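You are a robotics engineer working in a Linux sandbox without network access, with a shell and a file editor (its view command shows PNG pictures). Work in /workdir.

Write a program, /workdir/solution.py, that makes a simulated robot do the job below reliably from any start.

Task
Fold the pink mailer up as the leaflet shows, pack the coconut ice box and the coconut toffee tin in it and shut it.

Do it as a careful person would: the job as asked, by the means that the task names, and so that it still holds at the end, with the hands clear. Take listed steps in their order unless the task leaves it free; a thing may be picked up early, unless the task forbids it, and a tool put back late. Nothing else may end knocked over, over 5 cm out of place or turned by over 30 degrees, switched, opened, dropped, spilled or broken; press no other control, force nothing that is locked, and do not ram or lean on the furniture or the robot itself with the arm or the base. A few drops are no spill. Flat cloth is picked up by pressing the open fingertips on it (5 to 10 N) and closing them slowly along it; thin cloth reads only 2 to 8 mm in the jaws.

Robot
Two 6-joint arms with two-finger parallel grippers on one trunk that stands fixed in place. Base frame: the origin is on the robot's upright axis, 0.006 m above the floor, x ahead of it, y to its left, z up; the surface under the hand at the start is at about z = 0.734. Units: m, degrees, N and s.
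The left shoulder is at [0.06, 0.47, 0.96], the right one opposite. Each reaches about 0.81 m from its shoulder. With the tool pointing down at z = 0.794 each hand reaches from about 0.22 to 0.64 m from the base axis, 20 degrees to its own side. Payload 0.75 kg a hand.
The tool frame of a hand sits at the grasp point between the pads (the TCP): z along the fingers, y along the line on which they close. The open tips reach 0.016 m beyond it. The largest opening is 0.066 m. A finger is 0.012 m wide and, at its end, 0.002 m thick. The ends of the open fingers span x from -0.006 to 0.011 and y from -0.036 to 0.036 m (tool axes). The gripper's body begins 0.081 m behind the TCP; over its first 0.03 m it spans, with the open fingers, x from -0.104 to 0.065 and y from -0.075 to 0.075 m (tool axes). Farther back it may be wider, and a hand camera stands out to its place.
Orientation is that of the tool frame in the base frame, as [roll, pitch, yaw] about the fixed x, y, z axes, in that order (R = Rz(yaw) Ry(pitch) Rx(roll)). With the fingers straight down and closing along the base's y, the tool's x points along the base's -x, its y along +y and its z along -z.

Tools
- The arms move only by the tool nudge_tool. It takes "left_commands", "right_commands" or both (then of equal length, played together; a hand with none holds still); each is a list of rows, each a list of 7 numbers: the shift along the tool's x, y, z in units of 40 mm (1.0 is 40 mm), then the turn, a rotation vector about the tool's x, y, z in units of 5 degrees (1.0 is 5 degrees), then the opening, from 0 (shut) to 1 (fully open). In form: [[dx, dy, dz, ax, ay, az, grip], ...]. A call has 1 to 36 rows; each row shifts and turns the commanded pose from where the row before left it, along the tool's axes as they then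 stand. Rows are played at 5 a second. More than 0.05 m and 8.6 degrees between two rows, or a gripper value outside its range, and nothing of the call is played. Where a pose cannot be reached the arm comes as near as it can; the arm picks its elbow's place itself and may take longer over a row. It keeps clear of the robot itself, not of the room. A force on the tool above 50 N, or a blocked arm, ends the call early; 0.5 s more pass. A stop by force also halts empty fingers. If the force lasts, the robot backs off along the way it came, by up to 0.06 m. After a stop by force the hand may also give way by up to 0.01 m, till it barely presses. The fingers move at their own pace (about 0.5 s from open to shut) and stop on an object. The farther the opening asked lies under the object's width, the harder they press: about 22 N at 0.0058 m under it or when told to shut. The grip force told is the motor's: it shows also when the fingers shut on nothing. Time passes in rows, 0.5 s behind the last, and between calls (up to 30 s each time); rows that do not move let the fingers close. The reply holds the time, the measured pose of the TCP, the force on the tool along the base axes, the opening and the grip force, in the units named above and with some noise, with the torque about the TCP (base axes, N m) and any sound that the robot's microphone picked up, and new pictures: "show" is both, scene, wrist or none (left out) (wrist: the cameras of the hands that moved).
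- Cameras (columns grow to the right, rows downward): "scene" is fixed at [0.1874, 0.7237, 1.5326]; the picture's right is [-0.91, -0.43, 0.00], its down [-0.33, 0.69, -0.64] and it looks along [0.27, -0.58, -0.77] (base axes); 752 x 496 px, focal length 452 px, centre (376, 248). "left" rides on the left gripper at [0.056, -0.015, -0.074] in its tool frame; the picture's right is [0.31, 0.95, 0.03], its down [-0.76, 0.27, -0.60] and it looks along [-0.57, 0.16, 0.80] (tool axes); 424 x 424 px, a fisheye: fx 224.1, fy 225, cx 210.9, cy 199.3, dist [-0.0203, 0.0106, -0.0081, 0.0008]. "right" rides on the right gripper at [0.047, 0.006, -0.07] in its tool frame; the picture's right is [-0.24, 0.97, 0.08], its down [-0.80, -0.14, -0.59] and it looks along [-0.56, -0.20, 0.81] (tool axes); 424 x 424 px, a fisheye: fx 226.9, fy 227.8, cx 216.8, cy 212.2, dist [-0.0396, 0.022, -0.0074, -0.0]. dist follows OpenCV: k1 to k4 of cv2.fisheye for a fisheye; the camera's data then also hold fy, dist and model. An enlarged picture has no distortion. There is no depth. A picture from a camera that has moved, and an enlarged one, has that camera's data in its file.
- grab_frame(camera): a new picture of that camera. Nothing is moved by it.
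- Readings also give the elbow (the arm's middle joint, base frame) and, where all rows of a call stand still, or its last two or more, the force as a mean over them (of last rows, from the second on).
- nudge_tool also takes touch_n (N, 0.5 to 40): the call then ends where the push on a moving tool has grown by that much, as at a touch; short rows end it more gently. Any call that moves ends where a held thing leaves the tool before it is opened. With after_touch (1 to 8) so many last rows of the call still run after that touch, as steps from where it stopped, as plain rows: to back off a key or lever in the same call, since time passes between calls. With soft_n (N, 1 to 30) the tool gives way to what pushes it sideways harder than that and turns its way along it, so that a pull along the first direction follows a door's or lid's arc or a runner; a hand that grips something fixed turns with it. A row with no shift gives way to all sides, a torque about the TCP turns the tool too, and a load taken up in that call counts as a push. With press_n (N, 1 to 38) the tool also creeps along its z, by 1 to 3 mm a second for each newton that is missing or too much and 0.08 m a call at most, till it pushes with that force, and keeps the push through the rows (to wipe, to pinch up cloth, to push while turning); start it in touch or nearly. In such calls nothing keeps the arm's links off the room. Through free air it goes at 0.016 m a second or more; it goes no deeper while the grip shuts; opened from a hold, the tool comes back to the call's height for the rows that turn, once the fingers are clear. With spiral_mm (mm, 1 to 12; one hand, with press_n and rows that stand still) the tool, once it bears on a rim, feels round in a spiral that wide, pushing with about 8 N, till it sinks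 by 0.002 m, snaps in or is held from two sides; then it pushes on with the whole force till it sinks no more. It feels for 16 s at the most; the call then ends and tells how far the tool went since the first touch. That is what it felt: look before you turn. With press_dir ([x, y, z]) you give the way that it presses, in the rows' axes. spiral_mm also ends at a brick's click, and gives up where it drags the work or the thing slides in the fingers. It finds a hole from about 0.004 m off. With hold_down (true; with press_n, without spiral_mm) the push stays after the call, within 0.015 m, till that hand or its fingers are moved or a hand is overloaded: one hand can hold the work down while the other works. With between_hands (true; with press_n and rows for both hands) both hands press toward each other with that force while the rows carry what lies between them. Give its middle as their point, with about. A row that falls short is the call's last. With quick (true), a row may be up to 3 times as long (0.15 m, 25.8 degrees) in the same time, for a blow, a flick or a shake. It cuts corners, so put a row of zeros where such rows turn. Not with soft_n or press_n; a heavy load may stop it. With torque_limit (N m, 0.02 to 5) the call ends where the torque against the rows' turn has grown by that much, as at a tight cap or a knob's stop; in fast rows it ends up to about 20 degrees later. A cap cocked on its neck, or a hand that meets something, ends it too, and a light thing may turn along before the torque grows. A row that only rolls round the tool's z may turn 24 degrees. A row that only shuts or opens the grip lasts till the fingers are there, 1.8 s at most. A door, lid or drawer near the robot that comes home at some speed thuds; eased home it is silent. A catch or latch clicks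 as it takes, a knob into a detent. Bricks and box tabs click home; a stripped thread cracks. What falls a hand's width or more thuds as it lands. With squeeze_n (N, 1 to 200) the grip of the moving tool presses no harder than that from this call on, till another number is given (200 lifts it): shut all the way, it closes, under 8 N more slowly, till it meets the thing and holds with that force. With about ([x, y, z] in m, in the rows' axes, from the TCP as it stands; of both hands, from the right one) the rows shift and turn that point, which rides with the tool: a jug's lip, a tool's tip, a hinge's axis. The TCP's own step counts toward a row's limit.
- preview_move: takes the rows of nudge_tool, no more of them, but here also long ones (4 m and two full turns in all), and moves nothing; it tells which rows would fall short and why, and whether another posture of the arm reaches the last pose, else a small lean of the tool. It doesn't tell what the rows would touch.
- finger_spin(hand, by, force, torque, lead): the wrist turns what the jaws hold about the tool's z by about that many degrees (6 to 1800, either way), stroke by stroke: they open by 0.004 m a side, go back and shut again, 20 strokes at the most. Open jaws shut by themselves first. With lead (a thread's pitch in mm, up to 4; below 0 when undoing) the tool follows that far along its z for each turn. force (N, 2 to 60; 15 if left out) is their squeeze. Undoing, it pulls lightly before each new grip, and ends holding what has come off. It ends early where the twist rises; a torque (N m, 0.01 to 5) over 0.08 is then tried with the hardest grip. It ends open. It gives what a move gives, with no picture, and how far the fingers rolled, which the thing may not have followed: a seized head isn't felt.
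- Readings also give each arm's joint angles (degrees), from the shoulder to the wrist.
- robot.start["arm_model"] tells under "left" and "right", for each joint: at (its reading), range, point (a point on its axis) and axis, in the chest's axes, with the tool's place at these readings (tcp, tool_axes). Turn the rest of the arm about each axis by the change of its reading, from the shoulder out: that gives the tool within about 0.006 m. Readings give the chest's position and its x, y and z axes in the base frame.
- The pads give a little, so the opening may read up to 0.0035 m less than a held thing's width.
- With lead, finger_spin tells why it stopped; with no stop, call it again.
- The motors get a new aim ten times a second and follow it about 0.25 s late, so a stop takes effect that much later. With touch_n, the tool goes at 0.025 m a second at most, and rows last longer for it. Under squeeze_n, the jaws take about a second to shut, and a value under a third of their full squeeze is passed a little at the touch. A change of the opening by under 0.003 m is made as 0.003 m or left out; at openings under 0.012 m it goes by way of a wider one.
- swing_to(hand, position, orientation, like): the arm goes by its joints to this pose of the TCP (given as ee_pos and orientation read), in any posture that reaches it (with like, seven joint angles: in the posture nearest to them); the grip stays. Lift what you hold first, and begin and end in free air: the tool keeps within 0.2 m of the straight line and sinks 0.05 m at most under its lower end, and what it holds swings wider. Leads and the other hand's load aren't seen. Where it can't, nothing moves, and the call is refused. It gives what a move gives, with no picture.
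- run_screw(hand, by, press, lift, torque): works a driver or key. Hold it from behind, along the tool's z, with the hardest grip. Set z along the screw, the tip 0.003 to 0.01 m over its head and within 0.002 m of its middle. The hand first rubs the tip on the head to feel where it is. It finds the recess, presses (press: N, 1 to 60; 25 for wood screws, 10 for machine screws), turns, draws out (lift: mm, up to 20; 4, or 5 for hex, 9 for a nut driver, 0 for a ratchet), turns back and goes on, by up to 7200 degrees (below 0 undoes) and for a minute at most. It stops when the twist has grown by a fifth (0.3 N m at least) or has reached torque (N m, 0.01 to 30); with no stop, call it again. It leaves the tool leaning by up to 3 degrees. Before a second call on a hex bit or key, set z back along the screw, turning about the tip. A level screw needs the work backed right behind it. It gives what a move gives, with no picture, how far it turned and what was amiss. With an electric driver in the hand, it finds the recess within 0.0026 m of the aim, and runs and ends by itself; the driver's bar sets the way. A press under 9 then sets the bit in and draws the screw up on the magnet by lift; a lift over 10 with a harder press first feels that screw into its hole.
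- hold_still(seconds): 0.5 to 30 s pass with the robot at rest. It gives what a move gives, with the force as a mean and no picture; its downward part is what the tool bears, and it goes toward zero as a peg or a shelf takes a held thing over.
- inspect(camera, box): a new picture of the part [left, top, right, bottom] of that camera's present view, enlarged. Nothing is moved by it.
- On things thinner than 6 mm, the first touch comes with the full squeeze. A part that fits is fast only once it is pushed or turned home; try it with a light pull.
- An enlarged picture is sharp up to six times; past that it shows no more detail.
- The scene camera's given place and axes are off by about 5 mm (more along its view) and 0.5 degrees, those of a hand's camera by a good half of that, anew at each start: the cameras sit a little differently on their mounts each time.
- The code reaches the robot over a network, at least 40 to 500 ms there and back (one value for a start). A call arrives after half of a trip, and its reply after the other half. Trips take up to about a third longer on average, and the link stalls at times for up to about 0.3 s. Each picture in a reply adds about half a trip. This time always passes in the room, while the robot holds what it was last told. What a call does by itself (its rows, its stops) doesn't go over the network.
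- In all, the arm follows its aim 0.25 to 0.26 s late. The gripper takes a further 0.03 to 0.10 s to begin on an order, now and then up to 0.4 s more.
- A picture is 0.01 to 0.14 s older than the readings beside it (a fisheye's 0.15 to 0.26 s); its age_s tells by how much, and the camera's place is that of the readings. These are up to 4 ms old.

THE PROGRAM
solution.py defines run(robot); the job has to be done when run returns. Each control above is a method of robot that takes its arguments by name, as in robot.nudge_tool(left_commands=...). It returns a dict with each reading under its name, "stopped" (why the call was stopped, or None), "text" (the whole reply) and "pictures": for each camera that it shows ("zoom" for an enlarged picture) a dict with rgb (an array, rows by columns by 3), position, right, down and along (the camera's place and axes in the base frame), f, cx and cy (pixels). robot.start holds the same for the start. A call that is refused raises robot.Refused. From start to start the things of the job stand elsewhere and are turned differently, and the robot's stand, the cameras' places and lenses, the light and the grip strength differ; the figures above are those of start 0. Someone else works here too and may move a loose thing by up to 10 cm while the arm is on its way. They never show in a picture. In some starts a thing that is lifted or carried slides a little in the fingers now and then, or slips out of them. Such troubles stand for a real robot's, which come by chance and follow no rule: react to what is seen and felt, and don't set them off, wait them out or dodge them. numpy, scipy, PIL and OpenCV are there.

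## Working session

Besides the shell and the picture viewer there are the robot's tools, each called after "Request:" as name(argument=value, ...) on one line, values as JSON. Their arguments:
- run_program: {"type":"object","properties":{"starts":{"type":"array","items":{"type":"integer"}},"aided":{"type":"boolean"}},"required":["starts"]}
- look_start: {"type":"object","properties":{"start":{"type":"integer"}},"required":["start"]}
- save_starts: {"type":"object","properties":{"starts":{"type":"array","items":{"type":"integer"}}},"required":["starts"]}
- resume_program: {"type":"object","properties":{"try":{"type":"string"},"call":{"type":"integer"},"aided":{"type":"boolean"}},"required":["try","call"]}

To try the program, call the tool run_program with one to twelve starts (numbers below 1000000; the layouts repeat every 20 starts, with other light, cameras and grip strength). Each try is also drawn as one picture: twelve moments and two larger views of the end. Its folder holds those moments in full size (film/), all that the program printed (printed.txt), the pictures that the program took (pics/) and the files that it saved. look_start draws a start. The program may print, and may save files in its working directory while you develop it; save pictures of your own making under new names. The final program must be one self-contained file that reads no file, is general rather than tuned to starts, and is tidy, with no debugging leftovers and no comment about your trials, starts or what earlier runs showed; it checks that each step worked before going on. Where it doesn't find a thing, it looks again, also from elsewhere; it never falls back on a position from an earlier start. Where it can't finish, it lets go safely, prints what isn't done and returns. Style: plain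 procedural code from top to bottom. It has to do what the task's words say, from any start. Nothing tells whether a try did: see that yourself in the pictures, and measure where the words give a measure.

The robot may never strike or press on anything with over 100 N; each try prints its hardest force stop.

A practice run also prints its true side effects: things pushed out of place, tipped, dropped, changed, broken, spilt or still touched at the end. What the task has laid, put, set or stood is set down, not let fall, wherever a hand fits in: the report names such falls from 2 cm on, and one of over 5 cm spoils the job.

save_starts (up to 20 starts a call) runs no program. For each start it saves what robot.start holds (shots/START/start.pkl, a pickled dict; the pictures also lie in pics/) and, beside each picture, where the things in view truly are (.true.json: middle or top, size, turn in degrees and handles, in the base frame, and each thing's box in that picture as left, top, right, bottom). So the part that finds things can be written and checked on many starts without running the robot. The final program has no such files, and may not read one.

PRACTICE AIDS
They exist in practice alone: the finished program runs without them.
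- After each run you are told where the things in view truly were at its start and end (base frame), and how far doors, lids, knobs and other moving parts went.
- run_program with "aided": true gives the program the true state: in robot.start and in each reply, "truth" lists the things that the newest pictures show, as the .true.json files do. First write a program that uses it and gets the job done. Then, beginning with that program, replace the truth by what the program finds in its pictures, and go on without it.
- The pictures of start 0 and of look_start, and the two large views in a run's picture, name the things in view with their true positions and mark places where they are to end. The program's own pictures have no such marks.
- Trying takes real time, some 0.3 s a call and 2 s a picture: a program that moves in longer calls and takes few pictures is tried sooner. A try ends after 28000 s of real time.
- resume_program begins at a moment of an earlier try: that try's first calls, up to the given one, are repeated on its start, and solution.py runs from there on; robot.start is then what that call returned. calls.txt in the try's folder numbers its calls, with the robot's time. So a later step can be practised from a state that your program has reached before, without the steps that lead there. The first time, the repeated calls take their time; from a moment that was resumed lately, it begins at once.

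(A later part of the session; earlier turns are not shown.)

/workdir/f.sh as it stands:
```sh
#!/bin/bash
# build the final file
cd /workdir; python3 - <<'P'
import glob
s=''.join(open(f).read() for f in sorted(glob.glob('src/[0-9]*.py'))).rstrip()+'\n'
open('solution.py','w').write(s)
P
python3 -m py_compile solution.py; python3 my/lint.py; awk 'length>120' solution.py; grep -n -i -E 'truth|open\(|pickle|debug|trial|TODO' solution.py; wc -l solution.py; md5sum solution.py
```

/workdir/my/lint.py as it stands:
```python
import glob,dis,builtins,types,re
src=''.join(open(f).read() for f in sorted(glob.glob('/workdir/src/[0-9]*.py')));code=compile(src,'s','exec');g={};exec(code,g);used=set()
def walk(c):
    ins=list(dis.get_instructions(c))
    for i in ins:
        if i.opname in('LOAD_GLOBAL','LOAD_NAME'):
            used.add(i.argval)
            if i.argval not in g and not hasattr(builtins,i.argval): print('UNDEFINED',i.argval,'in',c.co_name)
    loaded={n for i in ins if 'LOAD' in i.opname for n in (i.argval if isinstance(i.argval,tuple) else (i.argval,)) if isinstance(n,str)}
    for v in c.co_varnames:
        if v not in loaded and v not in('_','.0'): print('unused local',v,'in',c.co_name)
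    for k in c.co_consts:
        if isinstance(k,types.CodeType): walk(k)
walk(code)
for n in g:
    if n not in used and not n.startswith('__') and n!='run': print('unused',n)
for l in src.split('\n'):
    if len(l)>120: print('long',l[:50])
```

```bash
cd /workdir; ls; cat W
```

```text
C
G
L
M
P
R
S
T
W
__pycache__
b.sh
f.sh
my
old
pics
runs
shots
solution.py
src
start0
#!/usr/bin/env python3
import sys,glob,re
for p in sys.argv[1:]:
  for d in sorted(glob.glob(f'/workdir/runs/{p}*')):
    t=open(d+'/log.txt').read()
    if 'STEP 18' not in t: continue
    t=t[t.index('STEP 17' if 'STEP 17' in t else 'STEP 18'):];o={'RW':[],'LW':[],'lid':[],'tuck':[]}
    for l in t.split('\n'):
        for k in o:
            m=re.search(r' '+k+r'=(-?\d+)',l)
            if m and (k[1]=='W' or l.startswith('      T')):
                s=('v' if l.startswith('LOOK') else '')+m.group(1)
                if not o[k] or o[k][-1]!=s: o[k].append(s)
    print(d[-11:].replace('_start',' '),' | '.join(k+' '+' '.join(x for x in v if abs(int(x.strip('v')))>20) for k,v in o.items() if k[1]=='W'))
```

```bash
cd /workdir && grep -n "STEP 1[789]\|STEP 20" runs/077_start80/log.txt runs/077_start75/log.txt runs/077_start74/log.txt; ./T 80 462 490 077 | cut -c1-230
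```

```text
runs/077_start80/log.txt:255:STEP 17 at 427 fold the tuck flap
runs/077_start80/log.txt:271:STEP 18 at 451 fold the right wing in
runs/077_start80/log.txt:296:STEP 18 at 488 fold the right wing in
runs/077_start80/log.txt:316:STEP 19 at 518 fold the left wing in
runs/077_start80/log.txt:340:STEP 20 at 555 shut the lid
runs/077_start75/log.txt:254:STEP 17 at 419 fold the tuck flap
runs/077_start75/log.txt:270:STEP 18 at 443 fold the right wing in
runs/077_start75/log.txt:295:STEP 18 at 480 fold the right wing in
runs/077_start75/log.txt:315:STEP 19 at 510 fold the left wing in
runs/077_start75/log.txt:339:STEP 20 at 544 shut the lid
runs/077_start74/log.txt:261:STEP 17 at 432 fold the tuck flap
runs/077_start74/log.txt:277:STEP 18 at 456 fold the right wing in
runs/077_start74/log.txt:295:STEP 19 at 483 fold the left wing in
runs/077_start74/log.txt:317:STEP 20 at 517 shut the lid
462 fold_wing r [49 -37 124] e[9 -9 -1] F[-4 -9 2] w20.0
  T463 @393,98,10 tilt2 RW=116
466 fold_wing r [48 -83 124] e[2 -1 1] F[5 2 -4] w59.5
  T467 @388,92,7 tilt2 RW=68
468 fold_wing r [56 -163 144] e[1 0 1] F[5 3 -2] w59.5
473 go_and_open r [-70 -60 195] e[-1 -1 0] F[-3 -4 -2] w66.0
  T475  tuck=58
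TROUBLE 475 RuntimeError('the right wing sprang back') ['turn_in_wing', 'check']
477 withdraw r [-75 -66 198] e[-2 0 2] F[2 3 -1] w66.0
478 withdraw r [-75 -66 198] e[-2 0 2] F[3 4 -1] w66.0
479 withdraw r [-104 -70 256] e[0 1 0] F[0 0 -3] w66.0
480 withdraw r [-104 -70 256] e[0 1 0] F[0 0 -3] w66.0
483 withdraw l [-59 29 48] e[0 0 0] F[-1 0 -4] w12.1
484 withdraw l [-59 29 48] e[2 -1 2] F[2 -2 -3] w66.0
485 withdraw l [-58 62 105] e[0 1 -1] F[2 -3 -2] w66.0
486 withdraw l [-58 62 218] e[2 1 0] F[0 0 -3] w66.0
STEP 18 at 488 fold the right wing in
```

```bash
cd /workdir && cat src/80_job.py
```

```text
# ---------------------------------------------------------------- holding the mailer

def let_go(hand):
    hold, arms[hand]['hold'] = arms[hand]['hold'], None
    if hold == 'blank':
        unpin_blank()
    elif hold == 'front wall':
        release_front_wall(hand)
    elif hold == 'side wall':
        unpin_box(hand)


def hold_blank(*loose):
    """The right hand holds the mailer down; gives the folds as the left camera then sees them."""
    before = world['mailer']
    if not arms['right']['hold']:
        pin_blank()
        arms['right']['hold'] = 'blank'
    folds = look('left', *loose)
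    check(distance_to(before) < 22, 'the mailer has moved')
    return folds


def hold_front_wall(side):
    other = OTHER[side]
    if arms[side]['hold'] != 'front wall':
        if arms[other]['hold'] == 'front wall':
            let_go(other)
        look(side)
        grip_front_wall(side)
        arms[side]['hold'] = 'front wall'
        let_go(other)
    check(1 < arms[side]['width'] < 4.5, 'the front wall is not in the jaws')


def slide_to(side, place, *work):
    """Slide the mailer by its front wall to where the next work (hand, waypoints) can be done, and keep hold."""
    hold_front_wall(side)
    goal = workable_place(place, *work) if work else free_place(*place)
    if distance_to(goal) > 8:
        carry(goal, side)
        hold_front_wall(side)


# ---------------------------------------------------------------- the steps of the job

def find_tray():
    locate('tray')
    park('right')


def lay_out_blank():
    look('left')
    x, y, turn, least_x = FOR_BACK_WALL
    farthest = world.setdefault('free up to', apply(world['mailer'], RIM)[..., 0].max())    # the leaflet is beyond
    goal = free_place(np.clip(farthest - 310, least_x + 3, x), y, turn, least_x)
    for aside in (0, -2, 2, 0, -3.5, 3.5):
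        if distance_to(goal) < 25:
            return
        shift_blank(goal, aside)
        look('left')
    check(distance_to(goal) < 25, 'the flat mailer does not come along')


def stand_wall(end):
    ear = 'left ' + end + ' ear'
    for attempt in range(6):
        folds = look('left', end, ear)
        world['folds'].update({name: folds[name] * (abs(folds[name]) > 8) for name in (end, ear)})
        if folds[end] > 58:
            world['folds'].update({end: 88, ear: 0})
            return
        if not arms['right']['hold']:
            if not any(world['folds'].values()):
                lay_out_blank()
            folds = hold_blank(end, ear)
        if folds[end] + folds[ear] < 28:
            lift_ear(end, 8 + attempt)
            world['folds'][ear] = 42
        else:
            raise_wall(end, world['folds'][end], folds[ear])
            world['folds'].update({end: 88, ear: 0})
            release_ear(end)
    raise RuntimeError(f'the {end} wall does not stand')


def make_room_in_front():
    """Draw the mailer away from the robot by the back wall's ear."""
    x, y, turn, least_x = FOR_FRONT_WALL
    let_go('right')
    for attempt in range(4):
        folds = look('left', 'left back ear')
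        if best_posture('left', wall_flip('front')[::3])[1] < 8:
            return
        goal, grip = free_place(x, y, turn - 4 * attempt, least_x), ear_grip('back', 90, 0)
        grip_ear('back', folds['back'], folds['left back ear'], *route_to(goal, grip))
        move('left', grip)
        carry(goal, 'left')
        release_ear('back')
    raise RuntimeError('the mailer does not come along')


def turn_in_ear(side, end):
    ear = side + ' ' + end + ' ear'
    if side == 'right':
        slide_to('left', FOR_RIGHT_EARS, side, ear_sweep(side, 'front')[:3])
        look('right', ear)
    else:
        if not arms['right']['hold'] or end == 'front':
            slide_to('left', FOR_LEFT_EARS, side, ear_sweep(side, 'front')[:3])
            let_go('left')
            look('left')
        hold_blank()
    fold_ear(side, end)
    world['folds'][ear] = 92
    check(look(side, ear)[ear] > 58, f'the {ear} sprang back')


def straighten_back_wall():
    hold_front_wall('left')
    square_back_wall('right')
    check(look('right')['back'] > 78, 'the back wall leans outward')


def lock_side(side):
    panels = outer, top, inner = [side + ' ' + name for name in ('outer', 'top', 'inner')]
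    for _ in range(4):
        hold_front_wall(OTHER[side])
        folds = look(side, *panels)
        if folds[outer] > 78:
            return
        if folds[top] + folds[inner] < 55:
            world['folds'].update(zip(panels, (84, 9, 7)))
            goal = free_place(*FOR_SIDES)
            raise_side(side, goal)
            if distance_to(goal) > 25:
                carry(goal, *HANDS)
                glance(side)
            bend_side(side)
        else:
            regain_side(side)
        world['folds'].update(zip(panels, (90, 85, 95)))
        roll_side(side)
        catch_tabs(side)
    raise RuntimeError(f'the {side} wall springs open')


def press_side_home(side):
    hold_front_wall(OTHER[side])
    seat_side(side)
    check(look(side, side + ' outer')[side + ' outer'] > 82, f'the {side} wall sprang open')


def stand_by_tray():
    slide_to('right', FOR_PACKING, 'right', [at((2, v, 12), side_axes(-v / 3, 28)) for v in (30, -30)])
    let_go('right')
    park('left')


def is_packed(name):
    return np.all(np.abs(apply(inv(world['mailer']), world[name]['outline'])[:, :2]) < (59, 78))


def pack(name):
    look('right')
    park('right')
    for thing in ('tray', *SWEETS[SWEETS.index(name):][::-1]):
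        locate(thing)
    if not is_packed(name):
        move_sweet(name)
        look('right')
        locate(name)
    check(is_packed(name), f'the {name} is not in the mailer')


def bend_tuck():
    slide_to('left', FOR_SHUTTING)
    if look('right', 'tuck')['tuck'] < 40:
        crease_tuck('right')
    world['folds']['tuck'] = 58
    check(look('right', 'tuck')['tuck'] > 40, 'the tuck flap sprang back')


def turn_in_wing(side):
    wing = side + ' wing'
    hold_front_wall(OTHER[side])
    look(side, wing)
    fold_wing(side)
    world['folds'][wing] = 90
    check(look(side, wing, view=FROM_FRONT)[wing] > 79, f'the {wing} sprang back')


def shut_mailer():
    let_go('right')
    look('right', 'lid', 'tuck')
    pin_box('right')
    arms['right']['hold'] = 'side wall'
    lid = look('left', 'lid', 'tuck', view=FROM_SIDE if 'lid' in world['folds'] else FROM_ABOVE)['lid']
    world['folds']['lid'] = 40
    shut_lid('left', np.clip(lid, 0, 50) * (lid > 10))
    world['folds'].update(lid=90, tuck=90)
    let_go('right')
    check(any(look(hand, 'lid', 'tuck', view=FROM_SIDE)['lid'] > 75 for hand in ('right', 'left')),
          'the lid sprang open')


STEPS = (('find the mailer', calibrate),
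         ('find the tray', find_tray),
         ('stand the back wall up', stand_wall, 'back'),
         ('make room for the front wall', make_room_in_front),
         ('stand the front wall up', stand_wall, 'front'),
         ('fold the left front ear in', turn_in_ear, 'left', 'front'),
         ('fold the left back ear in', turn_in_ear, 'left', 'back'),
         ('fold the right front ear in', turn_in_ear, 'right', 'front'),
         ('fold the right back ear in', turn_in_ear, 'right', 'back'),
         ('straighten the back wall', straighten_back_wall),
         ('fold the right walls', lock_side, 'right'),
         ('press the right walls home', press_side_home, 'right'),
         ('fold the left walls', lock_side, 'left'),
         ('press the left walls home', press_side_home, 'left'),
         ('set the mailer ready for packing', stand_by_tray),
         ('pack the coconut ice box', pack, 'ice box'),
         ('pack the coconut toffee tin', pack, 'toffee tin'),
         ('fold the tuck flap', bend_tuck),
         ('fold the right wing in', turn_in_wing, 'right'),
         ('fold the left wing in', turn_in_wing, 'left'),
         ('shut the lid', shut_mailer))


def carry_out(title, step, *arguments):
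    """Do a step; after a mishap both hands let go and it is begun anew. Tells whether it got done."""
    for _ in range(4):
        try:
            step(*arguments)
            return True
        except (RuntimeError, ValueError, cv2.error, world['robot'].Refused) as trouble:
            print(f'Trouble at "{title}": {trouble}.')
            for hand in sorted(HANDS, key=lambda hand: arms[hand]['hold'] is not None):
                withdraw(hand)
    return False


def start_up(robot):
    world.update(robot=robot, folds={}, clicks=0)
    for hand in HANDS:
        arms[hand] = make_arm(robot.start, hand)
        arms[hand]['camera'] = inv(read_pose(robot.start, hand)) @ told_camera(robot.start['pictures'][hand])
    take_readings(robot.start)
    for hand in HANDS:
        swing(hand, PARK)


def run(robot):
    done = 0
    try:
        start_up(robot)
        while done < len(STEPS) and carry_out(*STEPS[done]):
            done += 1
        for hand in HANDS:
            park(hand)
    except (RuntimeError, robot.Refused) as trouble:
        print(f'Stopped: {trouble}.')
    if done < len(STEPS):
        print('Not done: ' + '; '.join(step[0] for step in STEPS[done:]) + '.')
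    else:
        print('The mailer is folded, packed and shut.')
```

```bash
cd /workdir && ./T 80 451 468 077 | cut -c1-230; echo; ./T 80 488 517 077 | cut -c1-200; echo ; ./T 75 443 460 077 | cut -c1-200; echo; ./T 74 456 475 077 | cut -c1-200; ls runs/077_start80
```

```text
  T451 @387,85,5
STEP 18 at 451 fold the right wing in
458 fold_wing r [100 -109 112] e[-1 0 0] F[-5 -3 2] w6.2
460 fold_wing r [50 -93 121] e[5 -5 1] F[1 -3 -4] w54.6
  T461 @387,90,4 tilt3 back=91 RW=31
462 fold_wing r [49 -37 124] e[9 -9 -1] F[-4 -9 2] w20.0
  T463 @393,98,10 tilt2 RW=116
466 fold_wing r [48 -83 124] e[2 -1 1] F[5 2 -4] w59.5
  T467 @388,92,7 tilt2 RW=68
468 fold_wing r [56 -163 144] e[1 0 1] F[5 3 -2] w59.5

STEP 18 at 488 fold the right wing in
  T491 @388,91,6
493 grip_front_wall l [-56 56 75] e[0 0 1] F[-2 3 1] w50.2
494 grip_front_wall l [-56 38 45] e[1 -1 0] F[-3 3 2] w2.3
501 fold_wing r [100 -109 112] e[-1 -1 1] F[-6 -3 2] w5.8
503 fold_wing r [50 -93 121] e[0 1 3] F[3 0 -3] w55.2
505 fold_wing r [49 -37 124] e[4 -3 0] F[-5 -6 2] w18.8
  T506 @392,94,9 RW=153
509 fold_wing r [48 -83 124] e[1 0 1] F[5 3 -3] w59.2
  T510  RW=89
511 fold_wing r [56 -163 144] e[2 1 3] F[6 3 -3] w59.2
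516 go_and_open r [-70 -60 195] e[0 0 0] F[0 2 0] w66.0

  T443 @390,87,5
STEP 18 at 443 fold the right wing in
450 fold_wing r [100 -109 112] e[-1 -1 1] F[-5 -2 3] w6.5
452 fold_wing r [50 -93 121] e[6 -6 -4] F[2 -3 -6] w55.1
  T453 @393,88,7 tilt4 RW=42
454 fold_wing r [49 -37 124] e[9 -10 -2] F[-4 -9 1] w20.8
  T455 @398,94,12 tilt3 RW=130
458 fold_wing r [48 -83 124] e[-1 0 0] F[6 3 -4] w59.0
  T459 @393,88,7 tilt1 RW=76
460 fold_wing r [56 -163 144] e[0 -1 0] F[5 1 -3] w59.0

  T456 @386,78,4
STEP 18 at 456 fold the right wing in
466 fold_wing r [100 -109 112] e[0 -2 -1] F[-6 -3 2] w7.2
468 fold_wing r [50 -93 121] e[6 -5 0] F[4 -2 -4] w54.3
  T469 @387,78,5 tilt2 lid=5 RW=40
470 fold_wing r [49 -37 124] e[4 -5 -2] F[-3 -7 3] w19.4
  T471 @390,81,8 lid=1 tuck=58 RW=151
474 fold_wing r [48 -83 124] e[1 1 1] F[5 3 -4] w59.5
  T475  RW=89
calls.txt
film
film.png
hp
log.txt
pics
printed.txt
solution.py
st
```

```bash
cd /workdir && cat src/20_arms.py src/30_mailer.py
```

```text
# ---------------------------------------------------------------- the arms

HANDS = ('left', 'right')
TIP = 16.0          # the fingertips lie this far beyond the TCP
JAW = 66.0          # widest opening
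PARK = np.array([5.0, -18, 105, 0, 80, 5])
FRICTION = np.array([0.19, 0.54, 0.39, 0.18, 0.26, 0.21])     # lag of each joint behind its aim
FRICTION_PER_LOAD = np.array([0, 0.075, 0, 0, 0, 0])
SAG_PER_LOAD = np.array([0, -0.175, -0.10, -0.54, -0.2, 0])
GIVE = np.array([0.35, 0.21, 0.22, 0.3, 0.2, 2.7])           # degrees per N m
DECK = np.array([180, 833])                                  # front edge and top of the robot's own deck
HAND_BALLS = np.array([(-86, 0, -115, 35), (0, 52, -92, 31), (0, -52, -92, 31), (50, -4, -76, 24), (0, 50, -50, 22),
                       (0, -50, -50, 22), (0, 0, -140, 40), (0, 0, -200, 45)])  # the hand's bulk: centres, radii
FINGER = ((0, 4, 3), (45, 20, 24), (66, 22, 42), (85, 22, 46))  # behind its tip: half its width, its thickness

arms = {}
world = {}


def check(condition, trouble):
    if not condition:
        raise RuntimeError(trouble)


def make_arm(start, hand):
    m, six = start['arm_model'][hand], [0, 1, 3, 4, 5, 6]
    chest = 1000 * np.array(start['chest position'])
    return dict(at=np.array(m['at'])[six], limits=np.array(m['range'])[six],
                point=1000 * np.array(m['point'])[six] + chest, axis=unit(np.array(m['axis'])[six]),
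                tool=pose(1000 * np.array(m['tcp']) + chest, squared_up(m['tool_axes'])),
                zero=np.zeros(6), mount=np.zeros(6), way=np.zeros(6), gap=JAW, hold=None)


def forward(arm, q):
    """Tool pose, Jacobian and joint places for the joint angles q."""
    r, t = np.eye(3), np.zeros(3)
    points, axes = np.zeros((6, 3)), np.zeros((6, 3))
    for i in range(6):
        points[i], axes[i] = r @ arm['point'][i] + t, r @ arm['axis'][i]
        r = r @ rot(arm['axis'][i], q[i] - arm['at'][i])
        t = points[i] - r @ arm['point'][i]
    tool = pose(t, r) @ arm['tool']
    return tool, np.vstack([np.cross(axes, tool[:3, 3] - points).T * RAD, axes.T]), points


def inverse(arm, goal, q):
    """Joint angles near q for the tool pose; the fingertips' place counts more than their lean."""
    low, high = arm['limits'][:, 0] + arm['zero'] + 4, arm['limits'][:, 1] + arm['zero'] - 4
    low[2] = 22
    q, weight = np.clip(q, low, high), np.array([1, 1, 1, 0.3, 0.3, 0.3])
    reach = pose((0, 0, TIP))
    for _ in range(25):
        tool, jac, _ = forward(arm, q)
        miss = twist(tool @ reach, goal @ reach)
        jac[:3] -= skew(tool[:3, 2] * TIP) @ jac[3:] * RAD
        jac *= weight[:, None]
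        for _ in range(2):
            step = np.linalg.solve(jac.T @ jac + 0.002 * np.eye(6), jac.T @ (miss * weight))
            jac[:, ((q <= low) & (step < 0)) | ((q >= high) & (step > 0))] = 0
        if np.abs(step).max() < 0.01:
            break
        q = np.clip(q + step * min(1, 20 / np.abs(step).max()), low, high)
    return q, miss


def gravity_load(arm, q):
    tool, jac, p = forward(arm, q)
    masses = ((0.3 * p[1] + 0.7 * p[2], 7.7, 1), (0.4 * p[2] + 0.6 * p[4], 7.3, 2),
              (0.45 * tool[:3, 3] + 0.55 * p[4], 9.3, 4))
    return sum(weight / 1000 * (np.cross(at - p, (0, 0, -1)) * jac[3:].T).sum(1) * (np.arange(6) <= last)
               for at, weight, last in masses)


def lag(arm, q, way):
    """How far the aim has to lead each joint to keep it moving that way."""
    load = gravity_load(arm, q)
    return way * (FRICTION + FRICTION_PER_LOAD * np.abs(load)) + SAG_PER_LOAD * load


def read_pose(reply, hand):
    return pose(1000 * np.array(reply[hand + '_ee_pos']),
                Rotation.from_euler('xyz', reply[hand + '_orientation'], degrees=True).as_matrix())


def take_readings(reply):
    world['reply'] = reply
    world['clicks'] += reply['text'].count('click')
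    for hand, arm in arms.items():
        q = np.delete(reply[hand + '_joint angles'], 2)
        tool, jac, _ = forward(arm, q)
        arm['read_tool'] = read_pose(reply, hand)
        q += np.linalg.solve(jac.T @ jac + 4 * np.eye(6), jac.T @ twist(tool, arm['read_tool']))
        arm['read'] = q
        arm['width'] = 1000 * reply[hand + '_gripper_width']


def true_joints(arm):
    return arm['read'] + arm['zero']


def true_tool(hand):
    return forward(arms[hand], true_joints(arms[hand]))[0]


def swing_aim(hand, aim, like):
    arm, angles = arms[hand], Rotation.from_matrix(aim[:3, :3]).as_euler('xyz', degrees=True)
    take_readings(world['robot'].swing_to(hand=hand, position=(aim[:3, 3] / 1000).tolist(),
                                          orientation=angles.tolist(), like=np.insert(like, 2, 0).tolist()))
    arm['aim'] = aim
    if world['reply']['stopped']:
        arm.update(aim=arm['read_tool'], q=true_joints(arm))
        check('left the tool' in world['reply']['text'], f'the {hand} arm was stopped in a swing')


def swing(hand, q, splits=2):
    """Swing to a posture, in parts if the arc is too wide; this also makes the robot's aim known."""
    arm = arms[hand]
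    read = q - arm['zero']
    way = np.clip((read - arm['read']) / 0.5, -1, 1)
    try:
        swing_aim(hand, forward(arm, read + lag(arm, read, way))[0], read)
    except world['robot'].Refused as refusal:
        if not splits:
            raise RuntimeError(f'the {hand} arm cannot swing there: {refusal}')
        swing(hand, (true_joints(arm) + q) / 2, splits - 1)
        swing(hand, q, splits - 1)
    arm.update(q=q, way=way)


def wait(seconds):
    take_readings(world['robot'].hold_still(seconds=seconds))


def row_between(a, b, gap):
    step = twist(np.eye(4), inv(a) @ b)
    return [*(step[:3] / 40).tolist(), *(step[3:] / 5).tolist(), float(np.clip(gap / JAW, 0, 1))]


def play(paths, **options):
    """Run the hands together through lists of (true joint angles, jaw gap), one entry a row."""
    plan = []
    state = {hand: {key: arms[hand][key] for key in ('q', 'way', 'aim', 'gap')} for hand in paths}
    for i in range(max(len(path) for path in paths.values())):
        before, state, parts = state, {}, 1
        for hand, path in paths.items():
            arm, old = arms[hand], before[hand]
            q, gap = path[min(i, len(path) - 1)]
            way = np.clip(old['way'] + (q - old['q']) / 0.04, -1, 1)
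            read = q - arm['zero']
            aim = forward(arm, read + lag(arm, read, way))[0]
            state[hand] = dict(q=q, way=way, aim=aim, gap=gap)
            step = twist(old['aim'], aim)
            parts = max(parts, int(norm(step[:3]) / 49) + 1, int(norm(step[3:]) / 8.5) + 1)
        for k in range(1, parts):
            plan.append({hand: dict(state[hand], aim=blend(before[hand]['aim'], state[hand]['aim'], k / parts))
                         for hand in paths})
        plan.append(state)
    while plan:
        chunk = plan[:36 if len(plan) > 72 or len(plan) <= 36 else len(plan) // 2]
        rows = {}
        for hand in paths:
            aims = [arms[hand]['aim']] + [state[hand]['aim'] for state in chunk]
            rows[hand + '_commands'] = [row_between(a, b, state[hand]['gap'])
                                        for a, b, state in zip(aims, aims[1:], chunk)]
        reply = world['robot'].nudge_tool(**rows, **options)
        take_readings(reply)
        let_go = re.search(r'stopped in row (\d+).*left the tool', reply['text'])
        shortfalls = [max(2000 * float(metres), float(degrees))
                      for metres, degrees in re.findall(r'short by ([\d.]+) m and ([\d.]+) degrees', reply['text'])]
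        if let_go:
            chunk = chunk[:int(let_go.group(1))]
        for hand, arm in arms.items():
            if reply['stopped'] and hand not in paths:      # a stop also relaxes the arm that holds still
                arm['aim'] = arm['read_tool']
                if arm['hold'] and f'({hand} hand)' not in reply['text']:
                    play({hand: [(arm['q'], arm['gap'])]})
        for hand in paths:
            arms[hand].update(chunk[-1][hand])
        if let_go or not reply['stopped'] and 0 < max(shortfalls, default=0) < 7:
            for hand in paths:
                swing_aim(hand, arms[hand]['aim'], arms[hand]['read'])
        elif reply['stopped'] or 'hand out of reach' in reply['text']:
            for hand in paths:
                swing(hand, true_joints(arms[hand]))
            raise RuntimeError('an arm was stopped on its way')
        plan = plan[len(chunk):]


# ---------------------------------------------------------------- the mailer
# Its frame lies under the middle of its floor: u runs toward the lid, v to the left, z up.

BOARD = 3.0
ROUGH_TABLE = 738.0         # the table's height to within a centimetre or two; the cameras find it exactly
TRAY_RIM, TRAY_FLOOR, SWEET_HEIGHT = 12.0, 3.5, 19.0
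SIDES = {'left': 1, 'right': -1}
OTHER = {'left': 'right', 'right': 'left'}
ENDS = {'back': 1, 'front': -1}
SWEETS = ('ice box', 'toffee tin')


def mirrored(half):
    return half + [(u, -v) for u, v in half[::-1]]


def make_panels():
    """name: (parent, point on the crease, axis of the fold, clockwise outline on the flat blank)"""
    panels = {
        'floor': (None, (0, 0), (1, 0), mirrored([(-56.5, 83.3), (56.5, 83.3)])),
        'front': ('floor', (-56.5, 0), (0, 1),
                  mirrored([(-109.5, 2), (-112.5, 7.5), (-120, 11), (-120, 80), (-56.5, 80)])),
        'back': ('floor', (56.5, 0), (0, -1), mirrored([(56.5, 80), (119.7, 80)])),
        'lid': ('back', (119.7, 0), (0, -1), mirrored([(119.7, 72.5), (229.7, 72.5)])),
        'tuck': ('lid', (229.7, 0), (0, -1),
                 mirrored([(229.7, 67.5), (268, 67.5), (277, 64.5), (283.5, 58), (286.5, 49)]))}
    ear = [(59.5, 80), (59.5, 129), (64, 132.5), (102, 132.5), (116, 107), (118, 80)]
    inner = [(19, 214.3), (22, 217.7), (37.5, 217.7), (40.5, 214.3), (51.5, 214.3), (53.5, 153.3)]
    wing = [(121.5, 72.5), (127, 88), (137, 102), (151, 115), (168.5, 126.5), (203.5, 126.5), (222.5, 72.5)]
    for side, s in SIDES.items():
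        for name, parent, crease, outline in (
                ('front ear', 'front', 80, [(-u, v) for u, v in ear[::-1]]),
                ('back ear', 'back', 80, ear),
                ('outer', 'floor', 83.3,
                 [(-56.5, 83.3), (-57.8, 90), (-57.8, 146.5), (57.8, 146.5), (57.8, 90), (56.5, 83.3)]),
                ('top', side + ' outer', 146.5, [(-54, 146.5), (-54, 153.3), (54, 153.3), (54, 146.5)]),
                ('inner', side + ' top', 153.3, [(-u, v) for u, v in inner[::-1]] + inner),
                ('wing', 'lid', 72.5, wing)):
            panels[side + ' ' + name] = (parent, (0, s * crease), (s, 0), [(u, s * v) for u, v in outline][::s])
    return panels


PANELS = make_panels()


def panel_poses(folds):
    """For each panel, the pose that takes it from the flat blank to where these folds put it."""
    poses = {}
    for name, (parent, point, axis, _) in PANELS.items():
        r, pivot = rot((*axis, 0), folds.get(name, 0)), np.array([*point, BOARD / 2])
        poses[name] = poses.get(parent, np.eye(4)) @ pose(pivot - r @ pivot, r)
    return poses


def in_pieces(corners, step):
    """A closed outline as short pieces: (pieces, two ends, xyz)."""
    ends = np.vstack([np.linspace(a, b, int(norm(b - a) / step) + 1, endpoint=False)
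                      for a, b in zip(np.array(corners), np.roll(corners, -1, 0))])
    ends = np.c_[ends, np.zeros(len(ends))]
    return np.stack([ends, np.roll(ends, -1, 0)], 1)


RIMS = [in_pieces(panel[3], 6) for panel in PANELS.values()]
RIM, RIM_PANEL = np.vstack(RIMS), np.repeat(np.arange(len(RIMS)), [len(rim) for rim in RIMS])


def folded(folds, pieces=RIM, panels=RIM_PANEL):
    """Where these folds put pieces of the flat blank."""
    poses = np.array(list(panel_poses(folds).values()))[panels]
    return pieces @ poses[:, :3, :3].transpose(0, 2, 1) + poses[:, None, :3, 3]
```

```bash
cd /workdir && cat P; ./P 077_start80 452 476 3 560; ls runs/077_start80/pics | tail -40; ls runs/077_start80/hp | tail -20; ls runs/077_start80/st | tail
```

```text
#!/bin/bash
# P run_start from to [cols width kind]: montage of the pictures taken in calls from..to
cd /workdir; python3 - "$@" <<'E'
import sys,glob,re;sys.path.insert(0,'my');from mm import montage
a=sys.argv;d=glob.glob('runs/'+a[1])[0];kind=a[6] if len(a)>6 else 'zoom'
calls=[int(re.match(r'\s*(\d+)',l).group(1)) for l in open(d+'/calls.txt') if re.search('inspect|grab_frame',l)]
f=sorted(x for x in glob.glob(d+'/pics/*.png') if not x.split('/')[-1].startswith('000'));calls=calls[-len(f):]
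s=[(c,x) for c,x in zip(calls,f) if int(a[2])<=c<=int(a[3]) and re.search(kind,x.split('/')[-1])];print([c for c,x in s])
montage([x for c,x in s],'my/a.png',int(a[4]) if len(a)>4 else 4,int(a[5]) if len(a)>5 else 380)
E
[459, 461, 463, 465, 467, 469, 476]
560_zoom.json
560_zoom.png
562_zoom.json
562_zoom.png
564_zoom.json
564_zoom.png
570_right.json
570_right.png
574_right.json
574_right.png
581_left.json
581_left.png
584_left.json
584_left.png
587_left.json
587_left.png
592_zoom.json
592_zoom.png
594_zoom.json
594_zoom.png
596_zoom.json
596_zoom.png
598_zoom.json
598_zoom.png
600_zoom.json
600_zoom.png
602_zoom.json
602_zoom.png
608_left.json
608_left.png
613_right.json
613_right.png
620_left.json
620_left.png
623_left.json
623_left.png
634_zoom.json
634_zoom.png
642_right.json
642_right.png
413.pkl
424.pkl
427.pkl
430.pkl
437.pkl
451.pkl
454.pkl
475.pkl
491.pkl
497.pkl
518.pkl
522.pkl
528.pkl
531.pkl
534.pkl
555.pkl
559.pkl
566.pkl
569.pkl
587.pkl
88.pkl
89.pkl
9.pkl
90.pkl
91.pkl
92.pkl
94.pkl
95.pkl
96.pkl
99.pkl
```

View /workdir/my/a.png

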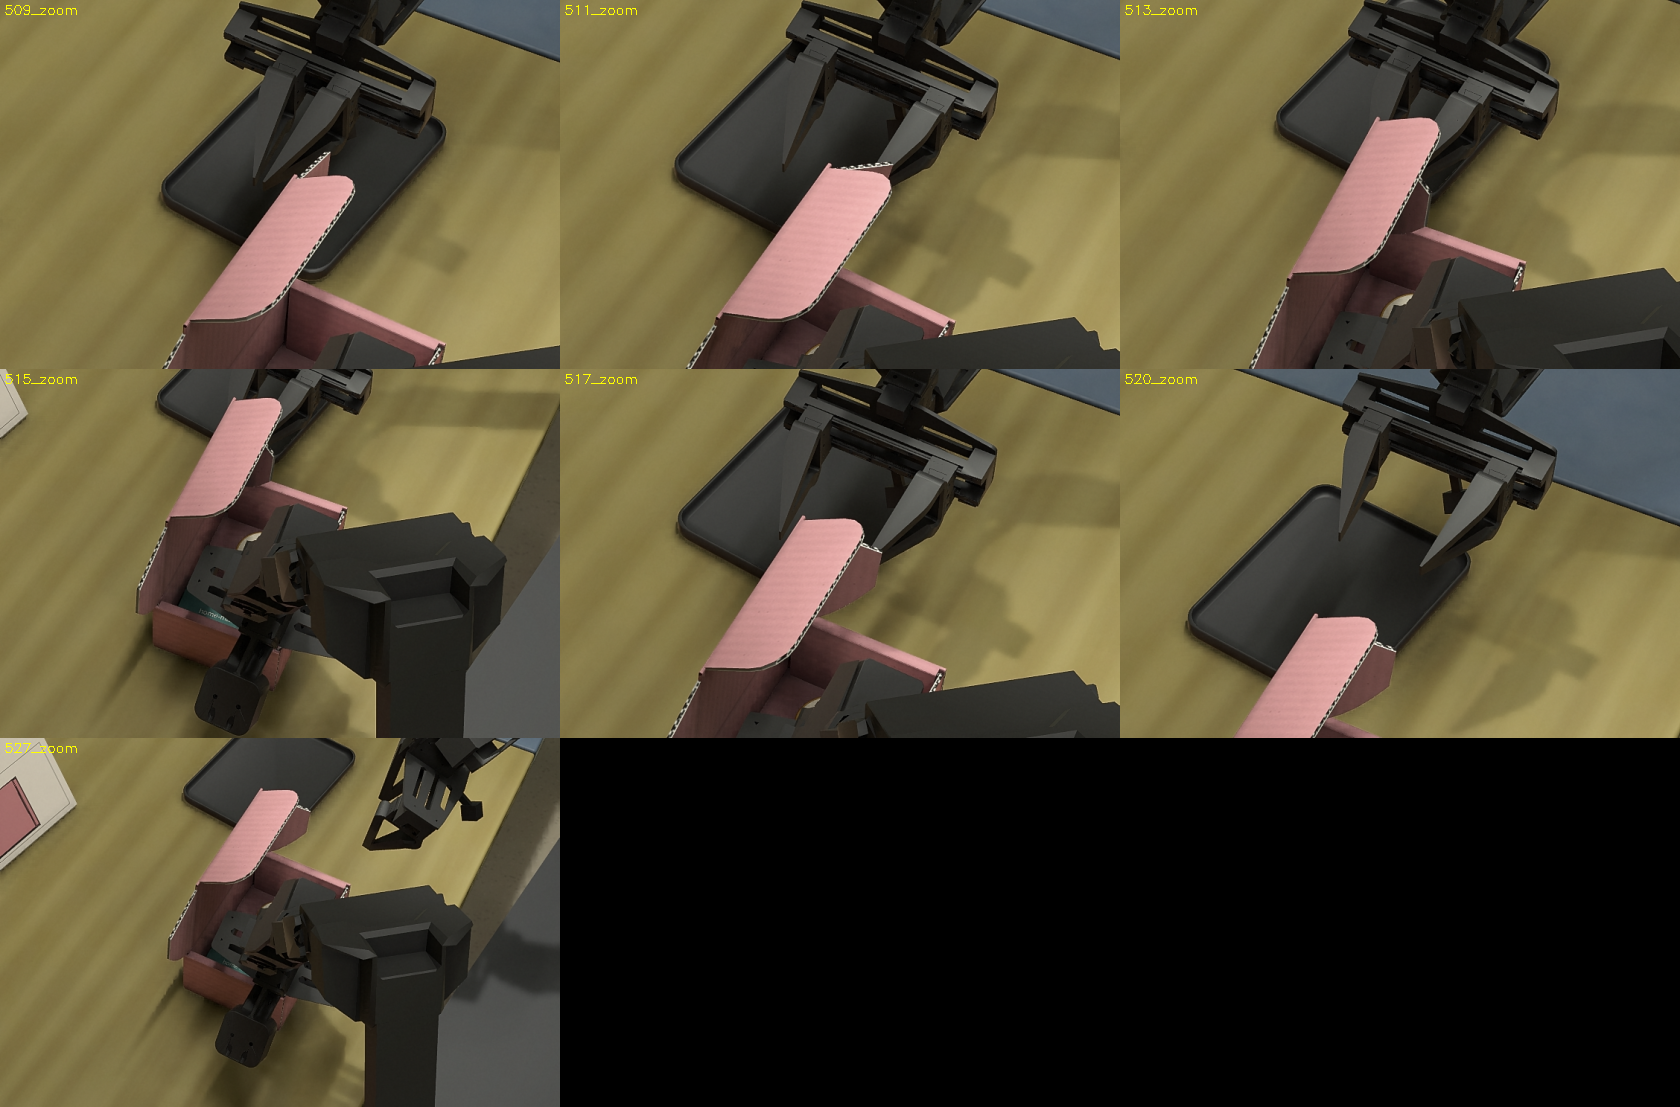

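```bash
cd /workdir && ./f.sh && cp -r src old/src_078 && wc solution.py && grep -n "truth\|open(" solution.py | head
```

```text
711:def go_and_open(hand, waypoint):
767:    go_and_open(hand, view)
863:        go_and_open(hand, sided(hand, shifted(view, z=20 * attempt)))
1644 solution.py
6bbfe7642b07c1f1337fa256df9a5314  solution.py
 1644  9007 71488 solution.py
711:def go_and_open(hand, waypoint):
767:    go_and_open(hand, view)
863:        go_and_open(hand, sided(hand, shifted(view, z=20 * attempt)))
```

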